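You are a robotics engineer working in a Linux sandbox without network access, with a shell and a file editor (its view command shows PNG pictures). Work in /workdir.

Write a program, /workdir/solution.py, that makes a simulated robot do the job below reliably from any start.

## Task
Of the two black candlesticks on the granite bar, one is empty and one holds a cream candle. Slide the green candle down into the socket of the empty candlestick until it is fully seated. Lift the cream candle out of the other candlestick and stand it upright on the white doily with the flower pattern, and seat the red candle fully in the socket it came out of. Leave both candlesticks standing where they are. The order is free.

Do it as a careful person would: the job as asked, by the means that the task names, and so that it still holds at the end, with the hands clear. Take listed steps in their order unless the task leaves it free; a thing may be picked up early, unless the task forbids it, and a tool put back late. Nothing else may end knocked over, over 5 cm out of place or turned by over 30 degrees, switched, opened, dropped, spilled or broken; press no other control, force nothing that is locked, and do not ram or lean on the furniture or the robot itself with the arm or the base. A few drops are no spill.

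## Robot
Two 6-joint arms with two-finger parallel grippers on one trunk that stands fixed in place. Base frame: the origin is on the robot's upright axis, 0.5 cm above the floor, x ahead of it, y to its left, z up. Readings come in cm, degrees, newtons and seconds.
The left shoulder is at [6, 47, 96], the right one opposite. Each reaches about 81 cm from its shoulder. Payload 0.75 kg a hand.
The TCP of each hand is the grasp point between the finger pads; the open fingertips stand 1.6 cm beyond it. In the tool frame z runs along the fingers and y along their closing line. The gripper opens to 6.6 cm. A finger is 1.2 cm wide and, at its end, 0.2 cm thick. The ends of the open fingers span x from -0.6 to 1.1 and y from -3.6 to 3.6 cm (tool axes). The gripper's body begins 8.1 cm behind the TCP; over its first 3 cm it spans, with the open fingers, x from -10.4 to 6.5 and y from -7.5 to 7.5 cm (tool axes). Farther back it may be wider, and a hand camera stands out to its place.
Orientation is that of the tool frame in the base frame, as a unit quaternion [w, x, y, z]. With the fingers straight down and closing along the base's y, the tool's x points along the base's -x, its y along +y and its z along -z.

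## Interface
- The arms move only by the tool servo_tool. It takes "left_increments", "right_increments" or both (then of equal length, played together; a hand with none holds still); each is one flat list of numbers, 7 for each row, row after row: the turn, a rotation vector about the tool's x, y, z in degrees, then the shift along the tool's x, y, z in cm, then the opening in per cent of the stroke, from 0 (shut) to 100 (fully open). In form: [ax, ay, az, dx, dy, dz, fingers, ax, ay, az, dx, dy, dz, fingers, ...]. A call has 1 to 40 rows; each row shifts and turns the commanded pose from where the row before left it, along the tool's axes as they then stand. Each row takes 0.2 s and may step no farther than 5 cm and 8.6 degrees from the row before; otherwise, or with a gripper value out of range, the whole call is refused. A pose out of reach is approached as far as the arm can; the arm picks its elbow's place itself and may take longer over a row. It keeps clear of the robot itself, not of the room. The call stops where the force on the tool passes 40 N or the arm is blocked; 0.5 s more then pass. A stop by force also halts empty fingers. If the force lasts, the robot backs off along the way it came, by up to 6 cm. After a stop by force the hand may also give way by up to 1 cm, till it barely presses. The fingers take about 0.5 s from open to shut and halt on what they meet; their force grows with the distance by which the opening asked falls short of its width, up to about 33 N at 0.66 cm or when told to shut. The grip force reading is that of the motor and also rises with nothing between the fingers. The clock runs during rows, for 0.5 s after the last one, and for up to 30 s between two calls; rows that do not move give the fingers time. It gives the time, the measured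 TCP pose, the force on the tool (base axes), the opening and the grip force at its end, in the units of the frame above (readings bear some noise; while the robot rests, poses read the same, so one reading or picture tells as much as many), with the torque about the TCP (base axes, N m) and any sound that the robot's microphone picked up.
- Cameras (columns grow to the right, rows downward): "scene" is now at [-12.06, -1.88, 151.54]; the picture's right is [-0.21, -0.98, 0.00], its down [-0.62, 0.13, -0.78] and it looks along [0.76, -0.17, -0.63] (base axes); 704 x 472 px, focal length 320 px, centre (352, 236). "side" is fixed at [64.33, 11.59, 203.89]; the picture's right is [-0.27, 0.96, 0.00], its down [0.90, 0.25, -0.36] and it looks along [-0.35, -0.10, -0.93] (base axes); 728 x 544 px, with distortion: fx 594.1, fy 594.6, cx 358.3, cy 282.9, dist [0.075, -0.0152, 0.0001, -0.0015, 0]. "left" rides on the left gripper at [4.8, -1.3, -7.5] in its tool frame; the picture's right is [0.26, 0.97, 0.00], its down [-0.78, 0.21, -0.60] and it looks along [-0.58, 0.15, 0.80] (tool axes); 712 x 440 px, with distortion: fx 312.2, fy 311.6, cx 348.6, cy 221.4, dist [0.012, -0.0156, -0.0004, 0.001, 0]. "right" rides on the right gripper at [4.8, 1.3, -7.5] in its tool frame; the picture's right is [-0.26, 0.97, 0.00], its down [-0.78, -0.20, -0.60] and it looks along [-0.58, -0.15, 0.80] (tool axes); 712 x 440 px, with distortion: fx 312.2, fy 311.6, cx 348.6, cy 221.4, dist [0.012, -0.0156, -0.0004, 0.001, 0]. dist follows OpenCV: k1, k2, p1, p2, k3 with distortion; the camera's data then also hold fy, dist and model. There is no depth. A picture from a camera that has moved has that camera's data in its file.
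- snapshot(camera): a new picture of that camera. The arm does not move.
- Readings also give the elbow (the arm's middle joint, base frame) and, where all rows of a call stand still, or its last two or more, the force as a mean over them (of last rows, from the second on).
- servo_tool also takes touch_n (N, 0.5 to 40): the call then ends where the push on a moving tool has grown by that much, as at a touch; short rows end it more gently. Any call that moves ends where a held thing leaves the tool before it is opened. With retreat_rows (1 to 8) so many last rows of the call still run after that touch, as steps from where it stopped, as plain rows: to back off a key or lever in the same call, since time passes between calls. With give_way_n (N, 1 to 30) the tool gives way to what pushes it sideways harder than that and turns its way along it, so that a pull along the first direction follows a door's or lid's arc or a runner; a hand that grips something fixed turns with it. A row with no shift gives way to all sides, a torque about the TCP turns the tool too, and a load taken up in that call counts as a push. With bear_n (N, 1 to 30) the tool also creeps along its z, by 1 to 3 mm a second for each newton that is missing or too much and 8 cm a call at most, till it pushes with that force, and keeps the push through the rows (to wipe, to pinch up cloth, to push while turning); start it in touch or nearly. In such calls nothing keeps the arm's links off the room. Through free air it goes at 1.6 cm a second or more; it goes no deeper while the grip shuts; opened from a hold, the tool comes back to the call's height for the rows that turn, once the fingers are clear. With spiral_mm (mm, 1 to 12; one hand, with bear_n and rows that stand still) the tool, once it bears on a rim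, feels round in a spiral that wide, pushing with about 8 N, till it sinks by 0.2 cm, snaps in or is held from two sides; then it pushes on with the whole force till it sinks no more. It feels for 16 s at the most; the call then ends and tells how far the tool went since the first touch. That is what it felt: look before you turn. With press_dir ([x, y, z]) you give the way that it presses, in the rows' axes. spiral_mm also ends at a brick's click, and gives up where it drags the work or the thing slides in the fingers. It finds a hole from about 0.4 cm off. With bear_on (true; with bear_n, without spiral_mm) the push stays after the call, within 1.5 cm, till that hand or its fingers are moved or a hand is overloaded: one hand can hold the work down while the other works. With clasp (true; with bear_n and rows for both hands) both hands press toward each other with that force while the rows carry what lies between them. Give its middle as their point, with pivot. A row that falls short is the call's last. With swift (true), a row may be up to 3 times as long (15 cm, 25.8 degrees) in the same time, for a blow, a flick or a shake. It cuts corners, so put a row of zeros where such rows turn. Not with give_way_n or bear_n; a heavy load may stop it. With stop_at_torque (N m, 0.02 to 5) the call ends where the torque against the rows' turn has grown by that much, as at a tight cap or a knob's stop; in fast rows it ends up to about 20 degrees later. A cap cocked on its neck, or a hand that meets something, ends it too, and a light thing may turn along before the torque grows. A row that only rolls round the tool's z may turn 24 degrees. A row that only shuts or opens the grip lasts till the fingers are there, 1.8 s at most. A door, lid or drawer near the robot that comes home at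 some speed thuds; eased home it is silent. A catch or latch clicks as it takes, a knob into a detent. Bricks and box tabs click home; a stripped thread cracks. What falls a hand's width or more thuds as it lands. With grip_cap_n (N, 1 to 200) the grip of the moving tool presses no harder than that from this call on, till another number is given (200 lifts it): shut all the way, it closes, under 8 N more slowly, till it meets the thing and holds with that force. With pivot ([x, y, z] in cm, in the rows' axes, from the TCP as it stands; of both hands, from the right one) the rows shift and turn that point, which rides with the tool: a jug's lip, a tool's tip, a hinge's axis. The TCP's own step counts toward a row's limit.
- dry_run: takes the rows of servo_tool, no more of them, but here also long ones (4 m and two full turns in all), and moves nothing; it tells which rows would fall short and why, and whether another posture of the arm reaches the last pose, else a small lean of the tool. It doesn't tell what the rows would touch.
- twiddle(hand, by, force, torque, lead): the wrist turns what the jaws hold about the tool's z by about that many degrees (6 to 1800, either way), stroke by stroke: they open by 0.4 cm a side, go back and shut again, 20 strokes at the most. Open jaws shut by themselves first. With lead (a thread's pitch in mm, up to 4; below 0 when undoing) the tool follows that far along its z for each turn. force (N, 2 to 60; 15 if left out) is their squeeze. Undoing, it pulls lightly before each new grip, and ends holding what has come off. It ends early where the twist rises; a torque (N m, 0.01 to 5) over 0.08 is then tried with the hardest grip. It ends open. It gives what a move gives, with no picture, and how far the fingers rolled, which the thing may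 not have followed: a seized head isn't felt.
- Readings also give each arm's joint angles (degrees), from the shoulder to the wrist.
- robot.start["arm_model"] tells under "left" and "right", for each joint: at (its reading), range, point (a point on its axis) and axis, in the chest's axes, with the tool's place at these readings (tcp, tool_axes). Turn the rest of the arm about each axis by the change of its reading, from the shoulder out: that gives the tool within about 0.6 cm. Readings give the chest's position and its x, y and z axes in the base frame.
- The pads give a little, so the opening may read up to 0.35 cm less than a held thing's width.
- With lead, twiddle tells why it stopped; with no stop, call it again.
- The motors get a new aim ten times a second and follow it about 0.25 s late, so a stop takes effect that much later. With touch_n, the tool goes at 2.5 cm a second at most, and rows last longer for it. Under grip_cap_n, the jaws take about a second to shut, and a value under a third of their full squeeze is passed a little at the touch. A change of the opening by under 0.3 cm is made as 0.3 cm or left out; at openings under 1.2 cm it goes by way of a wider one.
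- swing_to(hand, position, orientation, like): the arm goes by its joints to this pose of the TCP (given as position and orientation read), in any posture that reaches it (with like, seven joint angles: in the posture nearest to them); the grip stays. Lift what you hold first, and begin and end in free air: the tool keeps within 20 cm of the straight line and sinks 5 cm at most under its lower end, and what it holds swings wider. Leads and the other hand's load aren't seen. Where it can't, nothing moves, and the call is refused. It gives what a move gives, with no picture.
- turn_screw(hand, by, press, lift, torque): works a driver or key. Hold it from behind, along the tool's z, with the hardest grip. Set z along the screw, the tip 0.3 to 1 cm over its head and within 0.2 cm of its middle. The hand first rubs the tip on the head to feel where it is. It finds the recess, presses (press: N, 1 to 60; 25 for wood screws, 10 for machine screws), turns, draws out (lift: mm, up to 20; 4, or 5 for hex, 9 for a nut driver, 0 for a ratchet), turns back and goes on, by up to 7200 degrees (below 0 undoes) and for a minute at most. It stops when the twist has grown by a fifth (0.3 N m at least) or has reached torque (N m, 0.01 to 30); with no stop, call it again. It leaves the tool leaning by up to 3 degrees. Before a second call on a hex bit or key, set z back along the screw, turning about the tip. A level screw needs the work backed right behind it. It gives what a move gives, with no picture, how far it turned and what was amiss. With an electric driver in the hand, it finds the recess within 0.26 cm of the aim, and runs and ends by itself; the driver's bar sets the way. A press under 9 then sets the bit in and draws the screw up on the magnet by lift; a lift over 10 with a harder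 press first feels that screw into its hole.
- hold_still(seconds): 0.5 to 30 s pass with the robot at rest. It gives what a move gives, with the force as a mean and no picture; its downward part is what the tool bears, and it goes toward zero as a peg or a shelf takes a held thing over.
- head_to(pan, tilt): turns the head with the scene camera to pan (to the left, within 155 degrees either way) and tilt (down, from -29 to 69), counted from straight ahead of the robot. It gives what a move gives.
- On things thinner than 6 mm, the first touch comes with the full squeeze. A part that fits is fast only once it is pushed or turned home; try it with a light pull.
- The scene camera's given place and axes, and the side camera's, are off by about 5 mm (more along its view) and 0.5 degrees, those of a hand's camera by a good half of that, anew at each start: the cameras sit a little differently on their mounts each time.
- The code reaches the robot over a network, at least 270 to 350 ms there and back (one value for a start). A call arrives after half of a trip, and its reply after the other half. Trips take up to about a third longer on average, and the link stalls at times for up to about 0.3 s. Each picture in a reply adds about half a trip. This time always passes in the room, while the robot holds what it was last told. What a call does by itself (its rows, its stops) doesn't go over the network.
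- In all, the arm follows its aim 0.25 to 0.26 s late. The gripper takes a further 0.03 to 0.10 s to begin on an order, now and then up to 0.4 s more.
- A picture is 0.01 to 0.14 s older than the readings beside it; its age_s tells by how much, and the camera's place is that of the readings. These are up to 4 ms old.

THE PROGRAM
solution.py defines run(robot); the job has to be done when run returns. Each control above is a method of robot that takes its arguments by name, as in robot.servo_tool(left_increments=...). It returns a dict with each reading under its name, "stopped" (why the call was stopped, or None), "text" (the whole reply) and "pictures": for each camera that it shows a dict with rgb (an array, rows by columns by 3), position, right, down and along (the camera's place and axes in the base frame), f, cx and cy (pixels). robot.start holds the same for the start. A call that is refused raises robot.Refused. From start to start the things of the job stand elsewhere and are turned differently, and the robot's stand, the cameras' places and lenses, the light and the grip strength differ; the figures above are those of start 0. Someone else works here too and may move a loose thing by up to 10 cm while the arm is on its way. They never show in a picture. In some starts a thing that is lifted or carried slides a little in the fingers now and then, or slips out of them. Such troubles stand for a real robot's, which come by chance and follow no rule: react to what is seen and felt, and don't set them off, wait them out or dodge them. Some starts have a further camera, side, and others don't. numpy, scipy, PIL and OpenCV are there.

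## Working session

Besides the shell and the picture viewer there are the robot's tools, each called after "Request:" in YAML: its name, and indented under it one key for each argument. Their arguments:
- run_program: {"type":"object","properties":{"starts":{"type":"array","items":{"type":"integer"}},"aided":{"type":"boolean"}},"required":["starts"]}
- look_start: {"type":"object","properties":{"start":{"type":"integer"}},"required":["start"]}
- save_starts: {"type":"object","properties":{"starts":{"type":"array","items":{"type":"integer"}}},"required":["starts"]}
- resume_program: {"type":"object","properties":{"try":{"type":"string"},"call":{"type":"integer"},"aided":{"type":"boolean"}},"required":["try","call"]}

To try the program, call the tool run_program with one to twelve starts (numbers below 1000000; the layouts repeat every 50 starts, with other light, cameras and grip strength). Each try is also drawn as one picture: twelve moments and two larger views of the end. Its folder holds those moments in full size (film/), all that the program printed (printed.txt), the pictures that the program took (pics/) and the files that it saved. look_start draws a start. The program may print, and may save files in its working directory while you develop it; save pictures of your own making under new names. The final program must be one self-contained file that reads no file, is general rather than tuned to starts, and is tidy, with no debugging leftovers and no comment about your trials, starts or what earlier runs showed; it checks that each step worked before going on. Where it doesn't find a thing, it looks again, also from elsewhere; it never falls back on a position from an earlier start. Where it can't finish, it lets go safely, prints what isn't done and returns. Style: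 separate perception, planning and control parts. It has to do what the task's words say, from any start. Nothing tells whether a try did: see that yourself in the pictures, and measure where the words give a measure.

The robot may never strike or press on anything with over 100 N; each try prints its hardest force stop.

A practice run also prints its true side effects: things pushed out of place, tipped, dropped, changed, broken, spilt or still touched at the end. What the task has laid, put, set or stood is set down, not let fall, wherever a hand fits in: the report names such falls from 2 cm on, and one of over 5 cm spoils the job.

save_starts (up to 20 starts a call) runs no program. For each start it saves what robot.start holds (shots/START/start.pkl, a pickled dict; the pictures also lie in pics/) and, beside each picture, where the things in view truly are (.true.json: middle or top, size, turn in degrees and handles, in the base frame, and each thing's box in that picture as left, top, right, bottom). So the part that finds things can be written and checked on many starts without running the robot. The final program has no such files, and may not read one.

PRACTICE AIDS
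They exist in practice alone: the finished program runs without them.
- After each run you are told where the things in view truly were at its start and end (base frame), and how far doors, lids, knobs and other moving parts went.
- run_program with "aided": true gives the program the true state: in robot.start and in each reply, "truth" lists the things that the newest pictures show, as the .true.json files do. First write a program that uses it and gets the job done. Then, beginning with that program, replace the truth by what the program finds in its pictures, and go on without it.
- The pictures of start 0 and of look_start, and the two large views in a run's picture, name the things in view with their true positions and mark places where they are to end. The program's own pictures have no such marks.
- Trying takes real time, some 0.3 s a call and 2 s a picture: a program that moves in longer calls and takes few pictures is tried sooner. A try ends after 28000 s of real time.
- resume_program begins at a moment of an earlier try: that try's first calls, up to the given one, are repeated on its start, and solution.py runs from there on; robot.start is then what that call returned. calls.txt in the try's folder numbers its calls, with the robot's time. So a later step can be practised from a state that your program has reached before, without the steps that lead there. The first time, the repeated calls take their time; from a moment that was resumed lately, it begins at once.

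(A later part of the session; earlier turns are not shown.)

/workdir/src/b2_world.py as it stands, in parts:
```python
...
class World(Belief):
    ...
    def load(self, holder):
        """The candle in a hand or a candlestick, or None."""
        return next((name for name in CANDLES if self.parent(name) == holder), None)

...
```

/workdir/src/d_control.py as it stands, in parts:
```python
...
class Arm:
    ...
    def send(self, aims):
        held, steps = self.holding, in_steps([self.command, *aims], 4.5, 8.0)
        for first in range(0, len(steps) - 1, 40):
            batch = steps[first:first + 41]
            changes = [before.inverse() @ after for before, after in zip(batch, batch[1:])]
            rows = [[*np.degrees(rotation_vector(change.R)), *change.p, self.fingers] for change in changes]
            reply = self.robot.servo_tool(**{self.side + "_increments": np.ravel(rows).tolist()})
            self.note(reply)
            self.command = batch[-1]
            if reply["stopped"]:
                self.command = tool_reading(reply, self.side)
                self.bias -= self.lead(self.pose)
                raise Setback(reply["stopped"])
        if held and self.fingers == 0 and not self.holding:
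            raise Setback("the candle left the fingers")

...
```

Request:
run_program:
  starts: [45200,583410,688373,520981,103022,10752,76558,998153,252899,14220,311819,518451]

```text
start 45200: the program ran to its end; ended at 368 s after 211 calls; force stops 0; side effects: none; picture: runs/037_start45200/film.png
truly, at the start (base frame, cm): votive candle middle [38.5, 12.2, 90.0], turned -164.0 degrees; candlestick socket top [52.7, 11.6, 112.4], turned 58.0 degrees; votive candle middle [36.3, -10.7, 115.2], turned 125.0 degrees; lace doily middle [68.4, -14.0, 87.3], its own corners [[43.9, -14.4, 87.3], [75.2, -36.2, 87.4], [91.9, -13.9, 87.3], [60.6, 7.9, 87.3]], 100% lying open; votive candle middle [54.0, -16.5, 90.1], turned -39.0 degrees; candlestick socket top [36.3, -10.7, 112.4], turned 125.0 degrees; round magnet middle [60.7, -69.7, 122.5], turned -129.0 degrees; souvenir magnet middle [65.2, -64.4, 118.0], turned -129.0 degrees; candlestick middle [36.3, -10.7, 100.6], turned 125.0 degrees; village magnet middle [65.8, -63.6, 127.6], turned -129.0 degrees; round magnet middle [60.6, -69.7, 133.1], turned -129.0 degrees; flower magnet middle [55.8, -76.1, 132.1], turned -129.0 degrees; village magnet middle [70.9, -57.4, 122.8], turned -129.0 degrees; village magnet middle [65.2, -64.4, 134.7], turned -129.0 degrees; village magnet middle [69.9, -58.3, 132.0], turned -129.0 degrees
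truly, at the end (base frame, cm): votive candle middle [52.9, 11.7, 115.2], turned -163.0 degrees; candlestick socket top [52.7, 11.6, 112.4], turned 58.0 degrees; votive candle middle [70.8, -18.6, 90.1], turned 111.0 degrees; lace doily middle [68.4, -14.0, 87.3], its own corners [[43.9, -14.4, 87.3], [75.2, -36.2, 87.4], [91.9, -13.9, 87.3], [60.6, 7.9, 87.3]], 100% lying open; votive candle middle [36.3, -10.9, 115.2], turned -40.0 degrees; candlestick socket top [36.3, -10.7, 112.4], turned 125.0 degrees; candlestick middle [36.3, -10.7, 100.6], turned 125.0 degrees
Setback: the green candle stops short of the socket's bottom
Setback: the green candle stops short of the socket's bottom
Setback: the green candle doesn't go into the socket
Setback: the green candle stops short of the socket's bottom
Setback: the green candle stops short of the socket's bottom
Setback: the green candle doesn't go into the socket
Done: the green and red candles are seated and the cream one stands on the doily.

start 583410: the program ran to its end; ended at 211 s after 108 calls; force stops 0; side effects: none; picture: runs/037_start583410/film.png
truly, at the start (base frame, cm): votive candle middle [28.1, 6.9, 89.1], turned 122.0 degrees; candlestick socket top [43.2, 18.8, 111.5], turned 118.0 degrees; votive candle middle [31.7, -7.8, 114.3], turned -96.0 degrees; lace doily middle [63.5, -13.9, 86.4], its own corners [[39.0, -14.0, 86.4], [70.0, -36.3, 86.5], [87.0, -14.2, 86.4], [56.0, 8.1, 86.4]], 100% lying open; votive candle middle [49.1, -16.2, 89.1], turned -40.0 degrees; candlestick socket top [31.7, -7.8, 111.5], turned -96.0 degrees; souvenir magnet middle [59.4, -64.3, 117.1], turned -130.0 degrees; candlestick middle [43.2, 18.8, 99.6], turned 118.0 degrees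; village magnet middle [65.2, -57.3, 121.8], turned -130.0 degrees; village magnet middle [64.2, -58.3, 131.0], turned -130.0 degrees; village magnet middle [65.6, -56.7, 137.6], turned -130.0 degrees; candlestick middle [31.7, -7.8, 99.6], turned -96.0 degrees; freezer door middle [52.2, -77.7, 138.0], turned to 0.0 degrees (shut 0.0, open 110.0)
truly, at the end (base frame, cm): votive candle middle [43.2, 18.8, 114.3], turned 99.0 degrees; candlestick socket top [43.2, 18.8, 111.5], turned 118.0 degrees; votive candle middle [63.9, -14.0, 89.1], turned -107.0 degrees; lace doily middle [63.5, -13.9, 86.4], its own corners [[39.0, -14.0, 86.4], [70.0, -36.3, 86.5], [87.0, -14.2, 86.4], [56.0, 8.1, 86.4]], 100% lying open; votive candle middle [31.7, -7.9, 114.3], turned -46.0 degrees; candlestick socket top [31.7, -7.8, 111.5], turned -96.0 degrees; candlestick middle [43.2, 18.8, 99.6], turned 118.0 degrees; village magnet middle [60.1, -63.5, 126.7], turned -130.0 degrees; candlestick middle [31.7, -7.8, 99.6], turned -96.0 degrees; village magnet middle [59.5, -64.3, 133.7], turned -130.0 degrees; village magnet middle [64.2, -58.3, 131.0], turned -130.0 degrees; souvenir magnet middle [59.4, -64.3, 117.1], turned -130.0 degrees; village magnet middle [65.2, -57.3, 121.8], turned -130.0 degrees; village magnet middle [65.6, -56.7, 137.6], turned -130.0 degrees
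truly, parts that move: freezer door turns from 0 (shut) to 110 (open) degrees: 0 at the start, 0 to 0 on the way, 0 at the end
Setback: the green candle isn't as planned for
Done: the green and red candles are seated and the cream one stands on the doily.

start 688373: the program ran to its end; ended at 225 s after 115 calls; force stops 0; side effects: none; picture: runs/037_start688373/film.png
truly, at the start (base frame, cm): votive candle middle [37.1, 4.9, 89.5], turned -115.0 degrees; candlestick socket top [50.2, 12.3, 111.9], turned -110.0 degrees; votive candle middle [41.1, -5.1, 114.7], turned -51.0 degrees; lace doily middle [66.6, -19.4, 86.8], its own corners [[42.6, -14.5, 86.8], [68.5, -42.6, 86.9], [89.6, -24.4, 86.8], [63.7, 3.6, 86.8]], 100% lying open; votive candle middle [52.0, -18.7, 89.6], turned -51.0 degrees; candlestick socket top [41.1, -5.1, 111.9], turned -51.0 degrees; flower magnet middle [40.9, -77.2, 116.8], turned -141.0 degrees; flower magnet middle [41.1, -77.1, 122.6], turned -141.0 degrees; village magnet middle [53.3, -67.3, 127.1], turned -141.0 degrees; village magnet middle [59.6, -62.3, 122.3], turned -141.0 degrees; round magnet middle [46.9, -72.2, 132.7], turned -141.0 degrees; round magnet middle [35.1, -81.6, 123.2], turned -141.0 degrees; flower magnet middle [40.8, -77.3, 131.6], turned -141.0 degrees; village magnet middle [52.6, -67.9, 134.2], turned -141.0 degrees; village magnet middle [58.5, -63.0, 131.5], turned -141.0 degrees; village magnet middle [60.1, -61.7, 138.1], turned -141.0 degrees
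truly, at the end (base frame, cm): votive candle middle [50.0, 12.3, 114.7], turned -146.0 degrees; candlestick socket top [50.2, 12.3, 111.9], turned -110.0 degrees; votive candle middle [69.1, -17.2, 89.6], turned -64.0 degrees; lace doily middle [66.6, -19.4, 86.8], its own corners [[42.6, -14.5, 86.8], [68.5, -42.6, 86.9], [89.6, -24.4, 86.8], [63.7, 3.6, 86.8]], 100% lying open; votive candle middle [41.0, -5.2, 114.7], turned -56.0 degrees; candlestick socket top [41.1, -5.1, 111.9], turned -51.0 degrees; village magnet middle [53.3, -67.3, 127.1], turned -141.0 degrees; round magnet middle [47.0, -72.1, 122.0], turned -141.0 degrees; round magnet middle [46.9, -72.2, 132.7], turned -141.0 degrees; village magnet middle [52.6, -67.9, 134.2], turned -141.0 degrees; souvenir magnet middle [52.5, -68.0, 117.5], turned -141.0 degrees; village magnet middle [58.5, -63.0, 131.5], turned -141.0 degrees; village magnet middle [59.6, -62.3, 122.3], turned -141.0 degrees; flower magnet middle [41.1, -77.1, 122.6], turned -141.0 degrees; flower magnet middle [40.8, -77.3, 131.6], turned -141.0 degrees; flower magnet middle [40.9, -77.2, 116.8], turned -141.0 degrees
Setback: the green candle isn't as planned for
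Done: the green and red candles are seated and the cream one stands on the doily.

start 520981: the program ran to its end; ended at 216 s after 107 calls; force stops 0; side effects: none; picture: runs/037_start520981/film.png
truly, at the start (base frame, cm): votive candle middle [36.2, 5.1, 90.5], turned 14.0 degrees; candlestick socket top [48.9, 11.7, 112.8], turned 10.0 degrees; votive candle middle [37.4, -8.9, 115.7], turned 147.0 degrees; lace doily middle [68.4, -14.7, 87.8], its own corners [[43.9, -14.3, 87.8], [74.5, -37.2, 87.9], [91.9, -15.4, 87.8], [61.3, 7.4, 87.8]], 100% lying open; votive candle middle [53.9, -16.7, 90.5], turned -41.0 degrees; candlestick socket top [37.4, -8.9, 112.8], turned 147.0 degrees; flower magnet middle [53.7, -76.3, 117.7], turned -131.0 degrees; souvenir magnet middle [63.4, -65.0, 118.5], turned -131.0 degrees; village magnet middle [69.4, -58.2, 123.2], turned -131.0 degrees; candlestick middle [37.4, -8.9, 101.0], turned 147.0 degrees; candlestick middle [48.9, 11.7, 101.0], turned 10.0 degrees
truly, at the end (base frame, cm): votive candle middle [48.7, 11.7, 115.7], turned 2.0 degrees; candlestick socket top [48.9, 11.7, 112.9], turned 10.0 degrees; votive candle middle [71.0, -17.2, 90.5], turned 145.0 degrees; lace doily middle [68.4, -14.7, 87.8], its own corners [[43.9, -14.3, 87.8], [74.5, -37.2, 87.9], [91.9, -15.4, 87.8], [61.3, 7.4, 87.8]], 100% lying open; votive candle middle [37.3, -9.1, 115.7], turned -42.0 degrees; candlestick socket top [37.4, -8.9, 112.9], turned 147.0 degrees; candlestick middle [37.4, -8.9, 101.0], turned 147.0 degrees; candlestick middle [48.9, 11.7, 101.0], turned 10.0 degrees; souvenir magnet middle [63.4, -65.0, 118.5], turned -131.0 degrees
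Done: the green and red candles are seated and the cream one stands on the doily.

start 103022: the program ran to its end; ended at 251 s after 128 calls; force stops 0; side effects: none; picture: runs/037_start103022/film.png
truly, at the start (base frame, cm): votive candle middle [36.1, -6.2, 89.1], turned 168.0 degrees; candlestick socket top [49.0, 5.4, 111.5], turned -163.0 degrees; votive candle middle [43.1, -17.6, 114.3], turned -42.0 degrees; lace doily middle [69.4, -25.1, 86.4], its own corners [[44.9, -24.3, 86.4], [75.1, -47.7, 86.5], [92.9, -26.2, 86.4], [62.7, -2.9, 86.4]], 100% lying open; votive candle middle [54.9, -26.9, 89.2], turned -42.0 degrees; candlestick socket top [43.1, -17.6, 111.5], turned -42.0 degrees; candlestick middle [43.1, -17.6, 99.7], turned -42.0 degrees; souvenir magnet middle [63.6, -75.3, 117.1], turned -132.0 degrees
truly, at the end (base frame, cm): votive candle middle [48.9, 5.5, 114.3], turned 172.0 degrees; candlestick socket top [49.0, 5.4, 111.5], turned -162.0 degrees; votive candle middle [72.2, -27.6, 89.2], turned -49.0 degrees; lace doily middle [69.4, -25.1, 86.4], its own corners [[44.9, -24.3, 86.4], [75.1, -47.7, 86.5], [92.9, -26.2, 86.4], [62.7, -2.9, 86.4]], 100% lying open; votive candle middle [43.1, -17.7, 114.3], turned -60.0 degrees; candlestick socket top [43.1, -17.6, 111.5], turned -42.0 degrees; candlestick middle [43.1, -17.6, 99.7], turned -42.0 degrees
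Setback: stopped in row 6 (left hand): the held thing left the tool; the commanded pose is now the measured one
Done: the green and red candles are seated and the cream one stands on the doily.

start 10752: the program ran to its end; ended at 209 s after 109 calls; force stops 0; side effects: none; picture: runs/037_start10752/film.png
truly, at the start (base frame, cm): votive candle middle [45.2, 6.6, 89.2], turned 50.0 degrees; candlestick socket top [57.9, 16.3, 111.6], turned 109.0 degrees; votive candle middle [43.9, -8.9, 114.4], turned -41.0 degrees; lace doily middle [70.3, -16.1, 86.5], its own corners [[45.8, -15.6, 86.5], [76.2, -38.6, 86.6], [93.8, -17.0, 86.5], [63.4, 6.1, 86.5]], 100% lying open; votive candle middle [55.8, -18.0, 89.3], turned -41.0 degrees; candlestick socket top [43.9, -8.9, 111.6], turned -41.0 degrees; round magnet middle [60.3, -71.4, 121.7], turned -131.0 degrees; flower magnet middle [55.2, -77.6, 116.5], turned -131.0 degrees; souvenir magnet middle [65.0, -66.4, 117.2], turned -131.0 degrees; village magnet middle [65.7, -65.6, 126.8], turned -131.0 degrees; round magnet middle [60.3, -71.5, 132.3], turned -131.0 degrees; flower magnet middle [55.2, -77.6, 131.3], turned -131.0 degrees; village magnet middle [71.0, -59.6, 122.0], turned -131.0 degrees; candlestick middle [43.9, -8.9, 99.8], turned -41.0 degrees; village magnet middle [65.0, -66.4, 133.9], turned -131.0 degrees; candlestick middle [57.9, 16.3, 99.8], turned 109.0 degrees
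truly, at the end (base frame, cm): votive candle middle [57.8, 16.5, 114.4], turned 46.0 degrees; candlestick socket top [57.9, 16.3, 111.6], turned 109.0 degrees; votive candle middle [72.2, -22.0, 89.3], turned -54.0 degrees; lace doily middle [70.3, -16.1, 86.5], its own corners [[45.8, -15.6, 86.5], [76.2, -38.6, 86.6], [93.8, -17.0, 86.5], [63.4, 6.1, 86.5]], 100% lying open; votive candle middle [43.8, -9.0, 114.4], turned -48.0 degrees; candlestick socket top [43.9, -8.9, 111.6], turned -41.0 degrees
Done: the green and red candles are seated and the cream one stands on the doily.

start 76558: the program ran to its end; ended at 212 s after 108 calls; force stops 0; side effects: none; picture: runs/037_start76558/film.png
truly, at the start (base frame, cm): votive candle middle [33.1, 12.4, 90.2], turned -146.0 degrees; candlestick socket top [47.8, 12.5, 112.5], turned -16.0 degrees; votive candle middle [38.7, -2.8, 115.4], turned -42.0 degrees; lace doily middle [65.0, -10.4, 87.5], its own corners [[40.5, -9.5, 87.5], [70.6, -33.0, 87.6], [88.5, -11.6, 87.5], [58.5, 11.9, 87.5]], 100% lying open; votive candle middle [50.5, -12.1, 90.2], turned -42.0 degrees; candlestick socket top [38.7, -2.8, 112.5], turned -42.0 degrees; flower magnet middle [48.9, -71.6, 117.4], turned -132.0 degrees; village magnet middle [65.0, -53.9, 122.9], turned -132.0 degrees; freezer door middle [51.1, -73.7, 139.1], turned to 0.0 degrees (shut 0.0, open 110.0); candlestick middle [47.8, 12.5, 100.7], turned -16.0 degrees
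truly, at the end (base frame, cm): votive candle middle [47.7, 12.6, 115.4], turned -110.0 degrees; candlestick socket top [47.8, 12.5, 112.6], turned -16.0 degrees; votive candle middle [69.0, -12.2, 90.2], turned -58.0 degrees; lace doily middle [65.0, -10.4, 87.5], its own corners [[40.5, -9.5, 87.5], [70.6, -33.0, 87.6], [88.5, -11.6, 87.5], [58.5, 11.9, 87.5]], 100% lying open; votive candle middle [38.6, -2.7, 115.4], turned -47.0 degrees; candlestick socket top [38.7, -2.8, 112.6], turned -42.0 degrees; village magnet middle [65.0, -53.9, 122.9], turned -132.0 degrees; candlestick middle [47.8, 12.5, 100.7], turned -16.0 degrees
truly, parts that move: freezer door turns from 0 (shut) to 110 (open) degrees: 0 at the start, 0 to 0 on the way, 0 at the end
Done: the green and red candles are seated and the cream one stands on the doily.

start 998153: the program ran to its end; ended at 210 s after 110 calls; force stops 0; side effects: none; picture: runs/037_start998153/film.png
truly, at the start (base frame, cm): votive candle middle [45.8, 2.3, 90.7], turned 113.0 degrees; candlestick socket top [56.0, 12.0, 113.1], turned -126.0 degrees; votive candle middle [35.2, -2.5, 115.9], turned -149.0 degrees; lace doily middle [65.7, -16.8, 88.0], its own corners [[41.3, -14.2, 88.0], [69.7, -39.7, 88.1], [89.0, -19.6, 88.0], [60.7, 5.9, 88.0]], 100% lying open; votive candle middle [51.1, -17.4, 90.8], turned -46.0 degrees; candlestick socket top [35.2, -2.5, 113.1], turned -149.0 degrees; souvenir magnet middle [56.2, -66.4, 118.7], turned -136.0 degrees; flower magnet middle [45.5, -76.7, 118.0], turned -136.0 degrees; village magnet middle [56.9, -65.7, 128.3], turned -136.0 degrees; village magnet middle [62.7, -60.1, 123.5], turned -136.0 degrees; round magnet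 middle [51.0, -71.1, 133.9], turned -136.0 degrees; round magnet middle [40.1, -81.7, 124.4], turned -136.0 degrees; flower magnet middle [45.4, -76.8, 132.8], turned -136.0 degrees; village magnet middle [56.2, -66.4, 135.4], turned -136.0 degrees; village magnet middle [61.7, -61.0, 132.7], turned -136.0 degrees; round magnet middle [36.3, -85.3, 119.3], turned -136.0 degrees
truly, at the end (base frame, cm): votive candle middle [55.9, 12.0, 115.9], turned 135.0 degrees; candlestick socket top [56.0, 12.0, 113.1], turned -126.0 degrees; votive candle middle [67.8, -19.6, 90.8], turned -179.0 degrees; lace doily middle [65.7, -16.8, 88.0], its own corners [[41.3, -14.2, 88.0], [69.7, -39.7, 88.1], [89.0, -19.6, 88.0], [60.7, 5.9, 88.0]], 100% lying open; votive candle middle [35.3, -2.6, 115.9], turned -46.0 degrees; candlestick socket top [35.2, -2.5, 113.1], turned -149.0 degrees; village magnet middle [56.9, -65.7, 128.3], turned -136.0 degrees; souvenir magnet middle [56.2, -66.4, 118.7], turned -136.0 degrees; village magnet middle [56.2, -66.4, 135.4], turned -136.0 degrees; village magnet middle [61.7, -61.0, 132.7], turned -136.0 degrees; village magnet middle [62.7, -60.1, 123.5], turned -136.0 degrees; flower magnet middle [45.7, -76.6, 123.8], turned -136.0 degrees; flower magnet middle [45.4, -76.8, 132.8], turned -136.0 degrees; flower magnet middle [45.5, -76.7, 118.0], turned -136.0 degrees; village magnet middle [63.2, -59.5, 139.3], turned -136.0 degrees; round magnet middle [40.1, -81.7, 124.4], turned -136.0 degrees
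Done: the green and red candles are seated and the cream one stands on the doily.

start 252899: the program ran to its end; ended at 236 s after 127 calls; force stops 0; side effects: none; picture: runs/037_start252899/film.png
truly, at the start (base frame, cm): votive candle middle [28.5, 4.1, 90.1], turned 121.0 degrees; candlestick socket top [51.9, 11.3, 112.4], turned -42.0 degrees; votive candle middle [40.7, 2.1, 115.3], turned 39.0 degrees; lace doily middle [61.2, -19.7, 87.4], its own corners [[37.2, -14.7, 87.4], [63.0, -42.9, 87.5], [84.2, -24.8, 87.4], [58.4, 3.4, 87.4]], 100% lying open; votive candle middle [46.6, -18.9, 90.1], turned -52.0 degrees; candlestick socket top [40.7, 2.1, 112.4], turned 39.0 degrees; village magnet middle [54.0, -62.5, 122.8], turned -142.0 degrees; flower magnet middle [35.2, -77.4, 117.3], turned -142.0 degrees; village magnet middle [52.9, -63.3, 132.0], turned -142.0 degrees; lid middle [69.7, -44.1, 121.2], turned -92.0 degrees; freezer door middle [37.1, -79.8, 139.0], turned to 0.0 degrees (shut 0.0, open 110.0); water bottle middle [69.7, -44.1, 104.5], turned -92.0 degrees; lid middle [70.9, -58.4, 116.7], turned -52.0 degrees
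truly, at the end (base frame, cm): votive candle middle [51.9, 11.5, 115.3], turned 100.0 degrees; candlestick socket top [51.9, 11.3, 112.5], turned -42.0 degrees; votive candle middle [63.5, -17.1, 90.1], turned 46.0 degrees; lace doily middle [61.2, -19.7, 87.4], its own corners [[37.2, -14.7, 87.4], [63.0, -42.9, 87.5], [84.2, -24.8, 87.4], [58.4, 3.4, 87.4]], 100% lying open; votive candle middle [40.6, 2.0, 115.3], turned -55.0 degrees; candlestick socket top [40.7, 2.1, 112.5], turned 39.0 degrees; village magnet middle [52.9, -63.3, 132.0], turned -142.0 degrees; village magnet middle [54.0, -62.5, 122.8], turned -142.0 degrees; souvenir magnet middle [46.9, -68.2, 118.1], turned -142.0 degrees; village magnet middle [54.5, -61.9, 138.6], turned -142.0 degrees; flower magnet middle [35.2, -77.4, 117.3], turned -142.0 degrees; lid middle [69.7, -44.1, 121.2], turned -92.0 degrees; freezer door middle [37.1, -79.8, 139.0], turned to 0.0 degrees (shut 0.0, open 110.0); candlestick middle [51.9, 11.3, 100.6], turned -42.0 degrees
truly, parts that move: freezer door turns from 0 (shut) to 110 (open) degrees: 0 at the start, 0 to 0 on the way, 0 at the end
Setback: the green candle isn't as planned for
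Setback: green: not seen where it should be
Setback: the green candle stops short of the socket's bottom
Done: the green and red candles are seated and the cream one stands on the doily.

start 14220: the program ran to its end; ended at 213 s after 110 calls; force stops 0; side effects: none; picture: runs/037_start14220/film.png
truly, at the start (base frame, cm): votive candle middle [43.2, 9.8, 88.8], turned -144.0 degrees; candlestick socket top [56.2, 15.2, 111.2], turned 175.0 degrees; votive candle middle [40.1, -0.1, 114.0], turned 134.0 degrees; lace doily middle [68.0, -16.1, 86.1], its own corners [[43.6, -13.4, 86.1], [71.9, -39.1, 86.2], [91.3, -19.1, 86.1], [63.1, 6.6, 86.1]], 100% lying open; votive candle middle [53.4, -16.8, 88.9], turned -46.0 degrees; candlestick socket top [40.1, -0.1, 111.2], turned 134.0 degrees; flower magnet middle [47.5, -76.0, 116.1], turned -136.0 degrees; souvenir magnet middle [58.2, -65.8, 116.8], turned -136.0 degrees; village magnet middle [59.0, -65.0, 126.4], turned -136.0 degrees; village magnet middle [64.8, -59.5, 121.6], turned -136.0 degrees; village magnet middle [58.2, -65.7, 133.5], turned -136.0 degrees; village magnet middle [63.7, -60.3, 130.8], turned -136.0 degrees; freezer door middle [49.5, -78.3, 137.8], turned to 0.0 degrees (shut 0.0, open 110.0); village magnet middle [65.2, -58.8, 137.4], turned -136.0 degrees; candlestick middle [56.2, 15.2, 99.3], turned 175.0 degrees
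truly, at the end (base frame, cm): votive candle middle [56.2, 15.4, 114.0], turned -101.0 degrees; candlestick socket top [56.2, 15.2, 111.2], turned 175.0 degrees; votive candle middle [71.1, -18.4, 88.9], turned 105.0 degrees; lace doily middle [68.0, -16.1, 86.1], its own corners [[43.6, -13.4, 86.1], [71.9, -39.1, 86.2], [91.3, -19.1, 86.1], [63.1, 6.6, 86.1]], 100% lying open; votive candle middle [40.1, -0.3, 114.0], turned 1.0 degrees; candlestick socket top [40.1, -0.1, 111.2], turned 134.0 degrees; village magnet middle [59.0, -65.0, 126.4], turned -136.0 degrees; souvenir magnet middle [58.2, -65.8, 116.8], turned -136.0 degrees; village magnet middle [63.7, -60.3, 130.8], turned -136.0 degrees; village magnet middle [64.8, -59.5, 121.6], turned -136.0 degrees; flower magnet middle [47.5, -76.0, 116.1], turned -136.0 degrees; village magnet middle [65.2, -58.8, 137.4], turned -136.0 degrees
truly, parts that move: freezer door turns from 0 (shut) to 110 (open) degrees: 0 at the start, 0 to 0 on the way, 0 at the end
Done: the green and red candles are seated and the cream one stands on the doily.

start 311819: the program ran to its end; ended at 292 s after 144 calls; force stops 1, the hardest at 40 N; side effects: none; picture: runs/037_start311819/film.png
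truly, at the start (base frame, cm): votive candle middle [45.8, 7.4, 90.0], turned -100.0 degrees; candlestick socket top [63.2, 12.2, 112.4], turned 138.0 degrees; votive candle middle [46.4, -8.7, 115.2], turned -49.0 degrees; lace doily middle [71.6, -19.3, 87.3], its own corners [[47.4, -15.6, 87.3], [74.5, -42.4, 87.4], [94.8, -23.3, 87.3], [67.7, 3.6, 87.3]], 100% lying open; votive candle middle [57.0, -19.3, 90.1], turned -49.0 degrees; candlestick socket top [46.4, -8.7, 112.4], turned -49.0 degrees; souvenir magnet middle [59.7, -68.5, 118.1], turned -139.0 degrees; village magnet middle [60.5, -67.8, 127.6], turned -139.0 degrees; village magnet middle [66.6, -62.5, 122.8], turned -139.0 degrees; village magnet middle [65.4, -63.3, 132.0], turned -139.0 degrees; candlestick middle [46.4, -8.7, 100.6], turned -49.0 degrees
truly, at the end (base frame, cm): votive candle middle [63.2, 12.2, 115.2], turned -120.0 degrees; candlestick socket top [63.2, 12.2, 112.4], turned 138.0 degrees; votive candle middle [71.9, -24.1, 90.1], turned -43.0 degrees; lace doily middle [71.6, -19.3, 87.3], its own corners [[47.4, -15.6, 87.3], [74.5, -42.4, 87.4], [94.8, -23.3, 87.3], [67.7, 3.6, 87.3]], 100% lying open; votive candle middle [46.2, -8.8, 115.2], turned -57.0 degrees; candlestick socket top [46.3, -8.7, 112.4], turned -49.0 degrees; village magnet middle [60.5, -67.8, 127.6], turned -139.0 degrees; souvenir magnet middle [59.7, -68.5, 118.1], turned -139.0 degrees; village magnet middle [65.4, -63.3, 132.0], turned -139.0 degrees; village magnet middle [66.6, -62.5, 122.8], turned -139.0 degrees
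Setback: stopped in row 5 (right hand): the held thing left the tool; the commanded pose is now the measured one
Setback: stopped in row 3 (left hand): the force on the tool passed its limit at 40 N (the readings are from after the stop); the commanded pose is now the measured one
Done: the green and red candles are seated and the cream one stands on the doily.

start 518451: the program ran to its end; ended at 216 s after 112 calls; force stops 0; side effects: none; picture: runs/037_start518451/film.png
truly, at the start (base frame, cm): votive candle middle [49.2, -5.9, 90.3], turned 124.0 degrees; candlestick socket top [51.0, 11.1, 112.7], turned 4.0 degrees; votive candle middle [44.2, -15.7, 115.5], turned -39.0 degrees; lace doily middle [70.9, -21.8, 87.6], its own corners [[46.4, -22.2, 87.6], [77.8, -44.0, 87.7], [94.4, -21.7, 87.6], [63.1, 0.1, 87.6]], 100% lying open; votive candle middle [56.5, -24.3, 90.4], turned -39.0 degrees; candlestick socket top [44.2, -15.7, 112.7], turned -39.0 degrees; candlestick middle [44.2, -15.7, 100.9], turned -39.0 degrees; candlestick middle [51.0, 11.1, 100.9], turned 4.0 degrees
truly, at the end (base frame, cm): votive candle middle [51.1, 11.1, 115.5], turned 125.0 degrees; candlestick socket top [51.0, 11.1, 112.7], turned 4.0 degrees; votive candle middle [73.0, -25.7, 90.4], turned -57.0 degrees; lace doily middle [70.9, -21.8, 87.6], its own corners [[46.4, -22.2, 87.6], [77.8, -44.0, 87.7], [94.4, -21.7, 87.6], [63.1, 0.1, 87.6]], 100% lying open; votive candle middle [44.1, -15.7, 115.5], turned -57.0 degrees; candlestick socket top [44.2, -15.7, 112.7], turned -39.0 degrees; candlestick middle [44.2, -15.7, 100.9], turned -39.0 degrees; candlestick middle [51.0, 11.1, 100.9], turned 4.0 degrees
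Done: the green and red candles are seated and the cream one stands on the doily.
```

```bash
cd /workdir && cat dev/replay.py | head -30; ls runs/037_start45200/pics | grep 'left.png' | tr '\n' ' '; python3 - <<'E'
import cv2,json,numpy as np,glob
d='runs/037_start45200/pics/'
ims=[]
for f in sorted(glob.glob(d+'*left.png')):
    im=cv2.imread(f); c=json.load(open(f[:-4]+'.json')); c=c.get('camera',c) if isinstance(c.get('camera'),dict) else c
    p=np.array(c['position'])
    if np.linalg.norm(p-[52.7,11.6,115])<17:
        print(f[-12:],np.round(p,1),np.round(c['along'],2))
        im=cv2.resize(im[::-1,::-1],(400,248),interpolation=cv2.INTER_AREA); im=np.uint8(255*(im/255.)**0.6); cv2.putText(im,f[-12:-9],(4,18),0,0.6,(0,255,255),2); ims.append(im)
while len(ims)%4: ims.append(0*ims[0])
cv2.imwrite('dev/m.png',np.vstack([np.hstack(ims[i:i+4]) for i in range(0,len(ims),4)]))
E
```

```text
import sys,glob,json,pickle,os
from PIL import Image
SRC=''.join(open('/workdir/src/'+f).read() for f in['a_head.py','b1_view.py','b2_world.py','c_plan.py'])
for a,b in json.loads(os.environ.get('SUB','[]')): assert a in SRC,a; SRC=SRC.replace(a,b)
exec(SRC)
cv2.setNumThreads(1)
np.set_printoptions(precision=2,suppress=True,linewidth=200)
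def looks(d):
    """yields (look number, world after the look, {camera: loader}, truth)"""
    WH={}; log=pickle.load(open(d+'/log.pkl','rb')); st=log[0][2]; k=0; pics={}; fresh=True; truth=None
    files=sorted(f for f in glob.glob(d+'/pics/*.png') if not os.path.basename(f).startswith('000'))
    for name,a,r in log[1:]:
        if name=='snapshot':
            if fresh: pics={}; fresh=False
            f=files[k]; k+=1; assert a['camera'] in os.path.basename(f)
            pics[a['camera']]=(lambda f=f,p=r['pictures'][a['camera']]:{**p,'rgb':np.array(Image.open(f).convert('RGB'))}); truth=r.get('truth')
        elif name=='state':
            fresh=True; w=World({h:Linkage(h,st) for h in SIDES})
            if len(r[0])!=len(w.x): return
            w.whites=WH; w.x,w.P=r[0].copy(),r[1].copy(); w.mounts={n:(m[0],Pose(m[1],m[2])) for n,m in r[2].items()}; w.joints,w.openings=r[3],r[4]
            yield a,w,pics,truth
def overlay(w,sh,names=None):
    v=sh.view; im=np.uint8((v.tone**2).clip(0,255))[:,:,::-1].copy(); im[~sh.free,0]=150
    for n in names if names is not None else w.things():
        if n in w:
          for p in v.outline(Body(n,w.relative(sh.eye,n)),w.depth_map(sh,n)>w.depth(sh,n,w.pose(n).p))[1][::2]:
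            cv2.circle(im,tuple(np.round(p*4).astype(int).tolist()),4,(0,0,255),-1,shift=2)
    im=im[v.MARGIN:-v.MARGIN,v.MARGIN:-v.MARGIN]
    return (im[::-1,::-1] if sh.eye[0] in 'lr' else im).copy()
000_left.png 047_left.png 050_left.png 053_left.png 056_left.png 063_left.png 066_left.png 070_left.png 073_left.png 078_left.png 082_left.png 088_left.png 094_left.png 097_left.png 101_left.png 106_left.png 110_left.png 112_left.png 116_left.png 120_left.png 122_left.png 128_left.png 131_left.png 138_left.png 144_left.png 147_left.png 150_left.png 154_left.png 161_left.png 163_left.png 165_left.png 169_left.png 174_left.png 177_left.png 181_left.png 187_left.png 194_left.png 197_left.png 239_left.png 066_left.png [ 44.   15.8 120.8] [ 0.88 -0.45  0.12]
070_left.png [ 44.4  16.  119.6] [ 0.88 -0.45  0.12]
078_left.png [ 44.3  15.9 121.1] [ 0.89 -0.45  0.11]
082_left.png [ 44.4  16.  119.3] [ 0.88 -0.45  0.11]
088_left.png [ 44.3  15.9 118.6] [ 0.89 -0.45  0.12]
094_left.png [ 44.   16.  117.6] [ 0.88 -0.45  0.13]
097_left.png [ 44.3  16.  119.7] [ 0.89 -0.45  0.12]
101_left.png [ 44.3  16.  119. ] [ 0.89 -0.45  0.11]
106_left.png [ 44.   16.  117.7] [ 0.88 -0.45  0.13]
110_left.png [ 44.1  16.1 119.8] [ 0.89 -0.45  0.11]
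116_left.png [ 44.4  16.1 121.3] [ 0.88 -0.46  0.12]
120_left.png [ 44.3  16.  119.2] [ 0.88 -0.45  0.12]
122_left.png [ 44.3  16.  118.8] [ 0.88 -0.45  0.12]
128_left.png [ 44.   16.1 117.6] [ 0.88 -0.46  0.14]
131_left.png [ 44.3  15.9 119.6] [ 0.88 -0.46  0.12]
138_left.png [ 44.3  15.9 118.8] [ 0.88 -0.46  0.12]
144_left.png [ 44.1  16.  117.6] [ 0.88 -0.46  0.13]
147_left.png [ 44.2  15.9 119.8] [ 0.88 -0.46  0.13]
177_left.png [ 45.5  15.3 120.5] [ 0.89 -0.45 -0.01]
181_left.png [ 45.5  15.2 118.5] [ 0.89 -0.45 -0.01]
187_left.png [ 45.6  15.4 118.1] [ 0.89 -0.45 -0.  ]
194_left.png [ 45.7  15.3 116.3] [ 0.89 -0.45  0.  ]
```

View /workdir/dev/m.png

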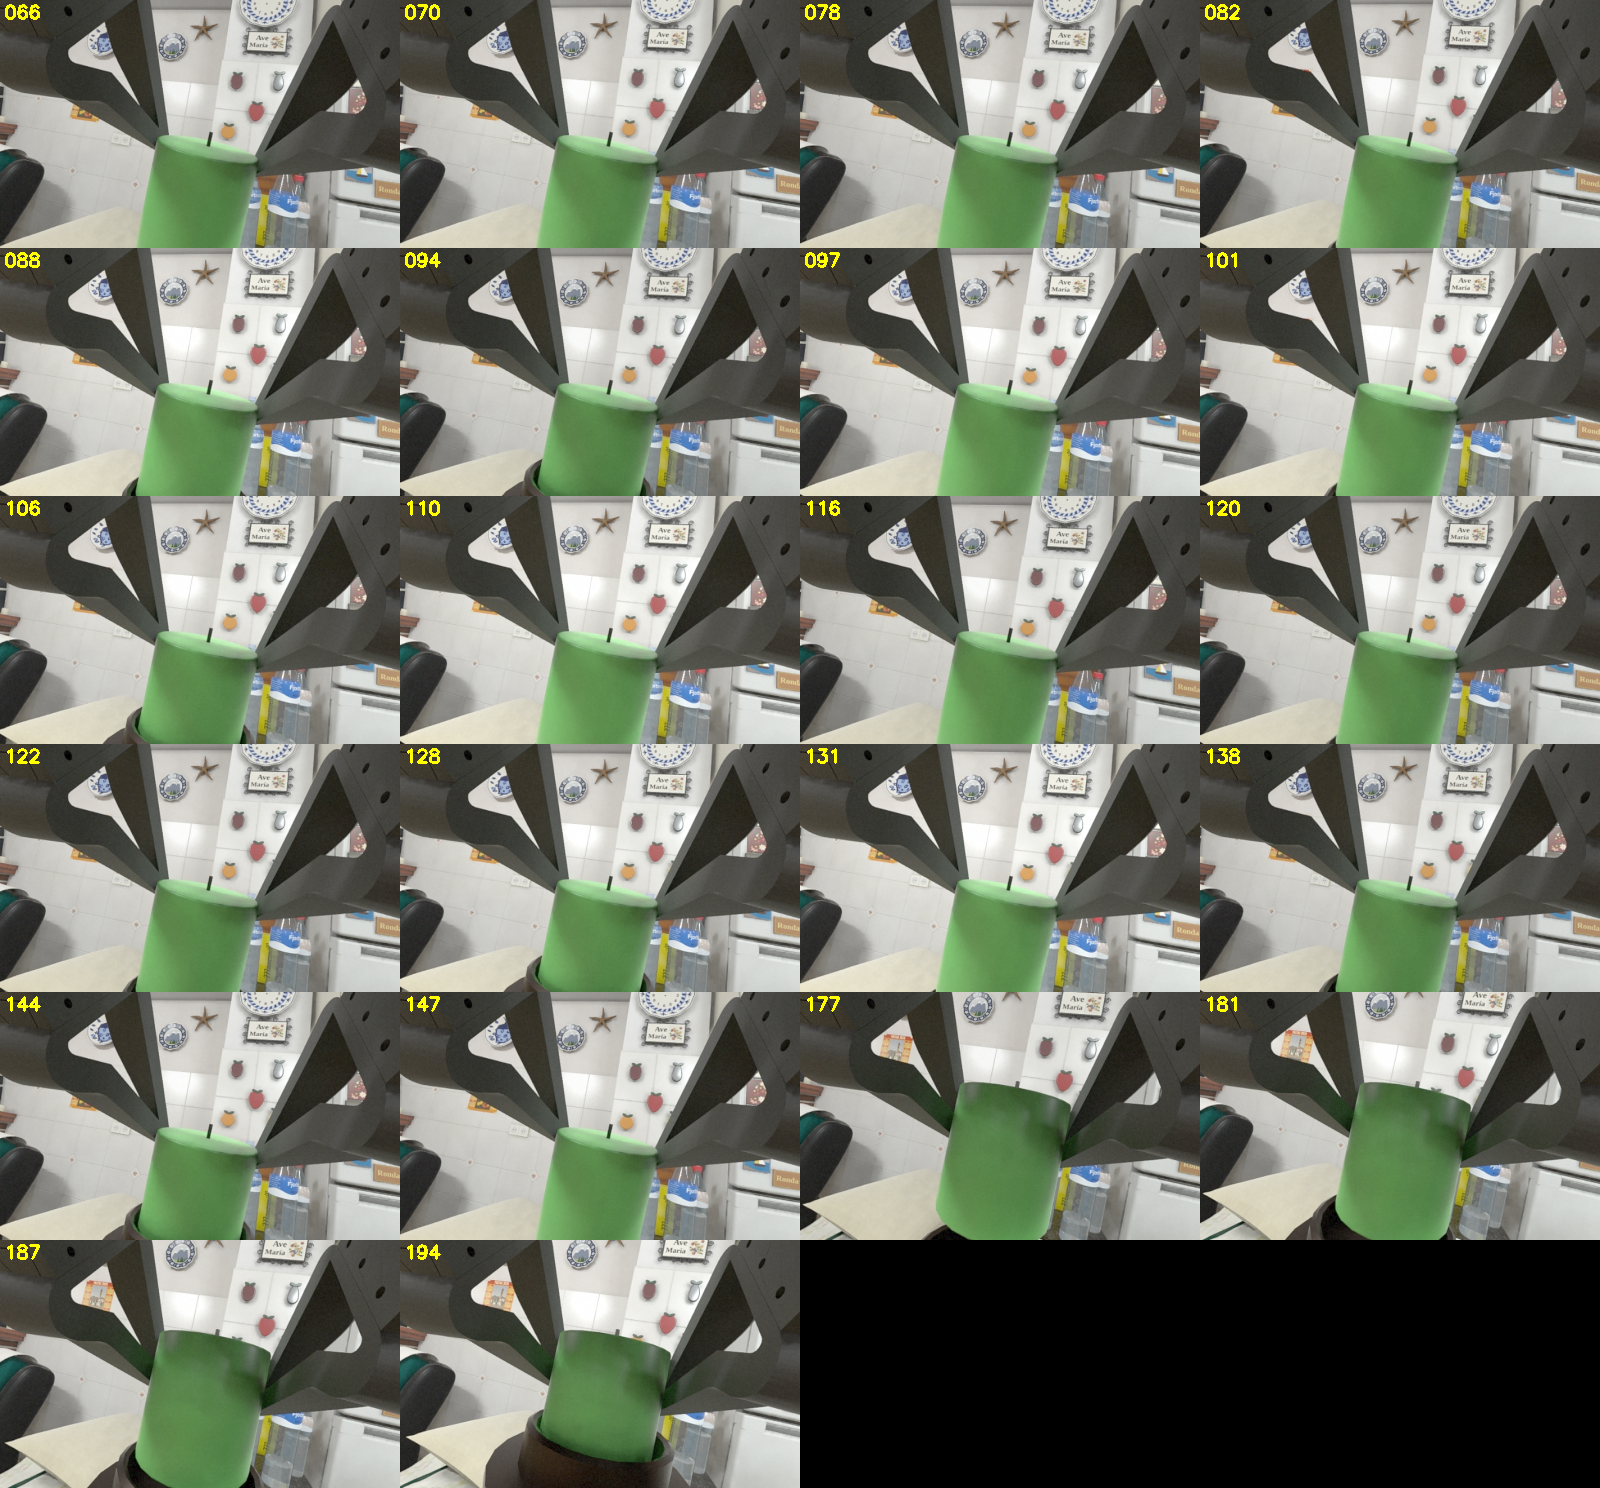

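```bash
cd /workdir && python3 - <<'E'
import cv2,json,numpy as np,glob
ims=[]
fs=['runs/037_start45200/pics/%s_left.png'%n for n in('056','063','066','174')]+[f for f in sorted(glob.glob('runs/037_start311819/pics/*left.png')) if '000_' not in f]
for f in fs:
    im=cv2.imread(f); c=json.load(open(f[:-4]+'.json')); c=c.get('camera',c) if isinstance(c.get('camera'),dict) else c
    print(f[-24:],np.round(c['position'],1),np.round(c['along'],2))
    im=cv2.resize(im[::-1,::-1],(320,198),interpolation=cv2.INTER_AREA); im=np.uint8(255*(im/255.)**0.6); cv2.putText(im,f.split('/')[1][9:]+' '+f[-12:-9],(4,18),0,0.5,(0,255,255),2); ims.append(im)
while len(ims)%4: ims.append(0*ims[0])
cv2.imwrite('dev/m.png',np.vstack([np.hstack(ims[i:i+4]) for i in range(0,len(ims),4)]))
E
sed -n 50,115p runs/037_start311819/calls.txt | sed 's/ s / /;s/servo_tool/M/;s/snapshot/S/' | tr '\n' ';'
```

```text
t45200/pics/056_left.png [30.6 14.3 92. ] [ 0.96 -0.28 -0.03]
t45200/pics/063_left.png [30.7 14.4 95.9] [ 0.96 -0.28 -0.04]
t45200/pics/066_left.png [ 44.   15.8 120.8] [ 0.88 -0.45  0.12]
t45200/pics/174_left.png [34.1  8.3 95.4] [ 0.96 -0.26  0.04]
311819/pics/078_left.png [ 25.8  18.9 103.4] [ 0.98 -0.2  -0.02]
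311819/pics/081_left.png [29.3  9.7 93.6] [ 0.98 -0.1   0.18]
311819/pics/084_left.png [32.9  8.7 91.9] [ 0.98 -0.11  0.19]
311819/pics/087_left.png [37.   8.  89.9] [ 0.98 -0.12  0.18]
311819/pics/093_left.png [37.   7.8 93.9] [ 0.97 -0.13  0.19]
311819/pics/096_left.png [ 49.   29.4 115.4] [ 0.91 -0.38  0.18]
311819/pics/100_left.png [ 55.   15.2 119.4] [ 0.91 -0.37  0.21]
311819/pics/105_left.png [ 50.   29.2 113.6] [ 0.91 -0.39  0.14]
311819/pics/110_left.png [ 55.4  14.7 118.4] [ 0.91 -0.36  0.19]
311819/pics/114_left.png [ 55.2  14.7 117.1] [ 0.91 -0.37  0.19]
311819/pics/115_left.png [ 55.2  14.7 117.1] [ 0.91 -0.37  0.19]
311819/pics/122_left.png [ 55.1  14.8 115.2] [ 0.91 -0.37  0.2 ]
311819/pics/125_left.png [ 47.9  18.9 119.2] [ 0.9  -0.38  0.21]
311819/pics/169_left.png [ 22.4  43.6 130.8] [ 0.67 -0.49 -0.56]
50 110.4 M;51 111.8 M;52 113.3 M;53 114.8 M;54 116.2 M;55 117.3 M;56 119.0 M;57 122.5 M;58 122.9 S;59 131.2 M;60 136.5 M;61 136.9 S;62 137.5 S;63 142.6 M;64 142.9 S;65 146.0 M;66 146.3 S;67 148.6 M;68 151.1 M;69 151.5 S;70 154.6 M;71 156.0 M;72 157.9 M;73 160.0 M;74 160.3 S;75 167.2 M;76 167.6 S;77 168.2 S;78 168.7 S;79 174.7 M;80 175.1 S;81 175.7 S;82 178.8 M;83 180.4 M;84 184.8 M;85 185.2 S;86 185.7 S;87 186.3 S;88 192.4 M;89 192.8 S;90 193.4 S;91 195.7 M;92 197.2 M;93 197.5 S;94 198.7 S;95 201.7 M;96 203.2 M;97 204.7 M;98 206.2 M;99 207.3 M;100 207.7 S;101 209.9 M;102 213.4 M;103 213.8 S;104 220.3 M;105 225.6 M;106 226.0 S;107 226.6 S;108 231.4 M;109 231.8 S;110 234.7 M;111 235.1 S;112 237.2 M;113 238.4 M;114 239.8 M;115 242.2 M;
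```

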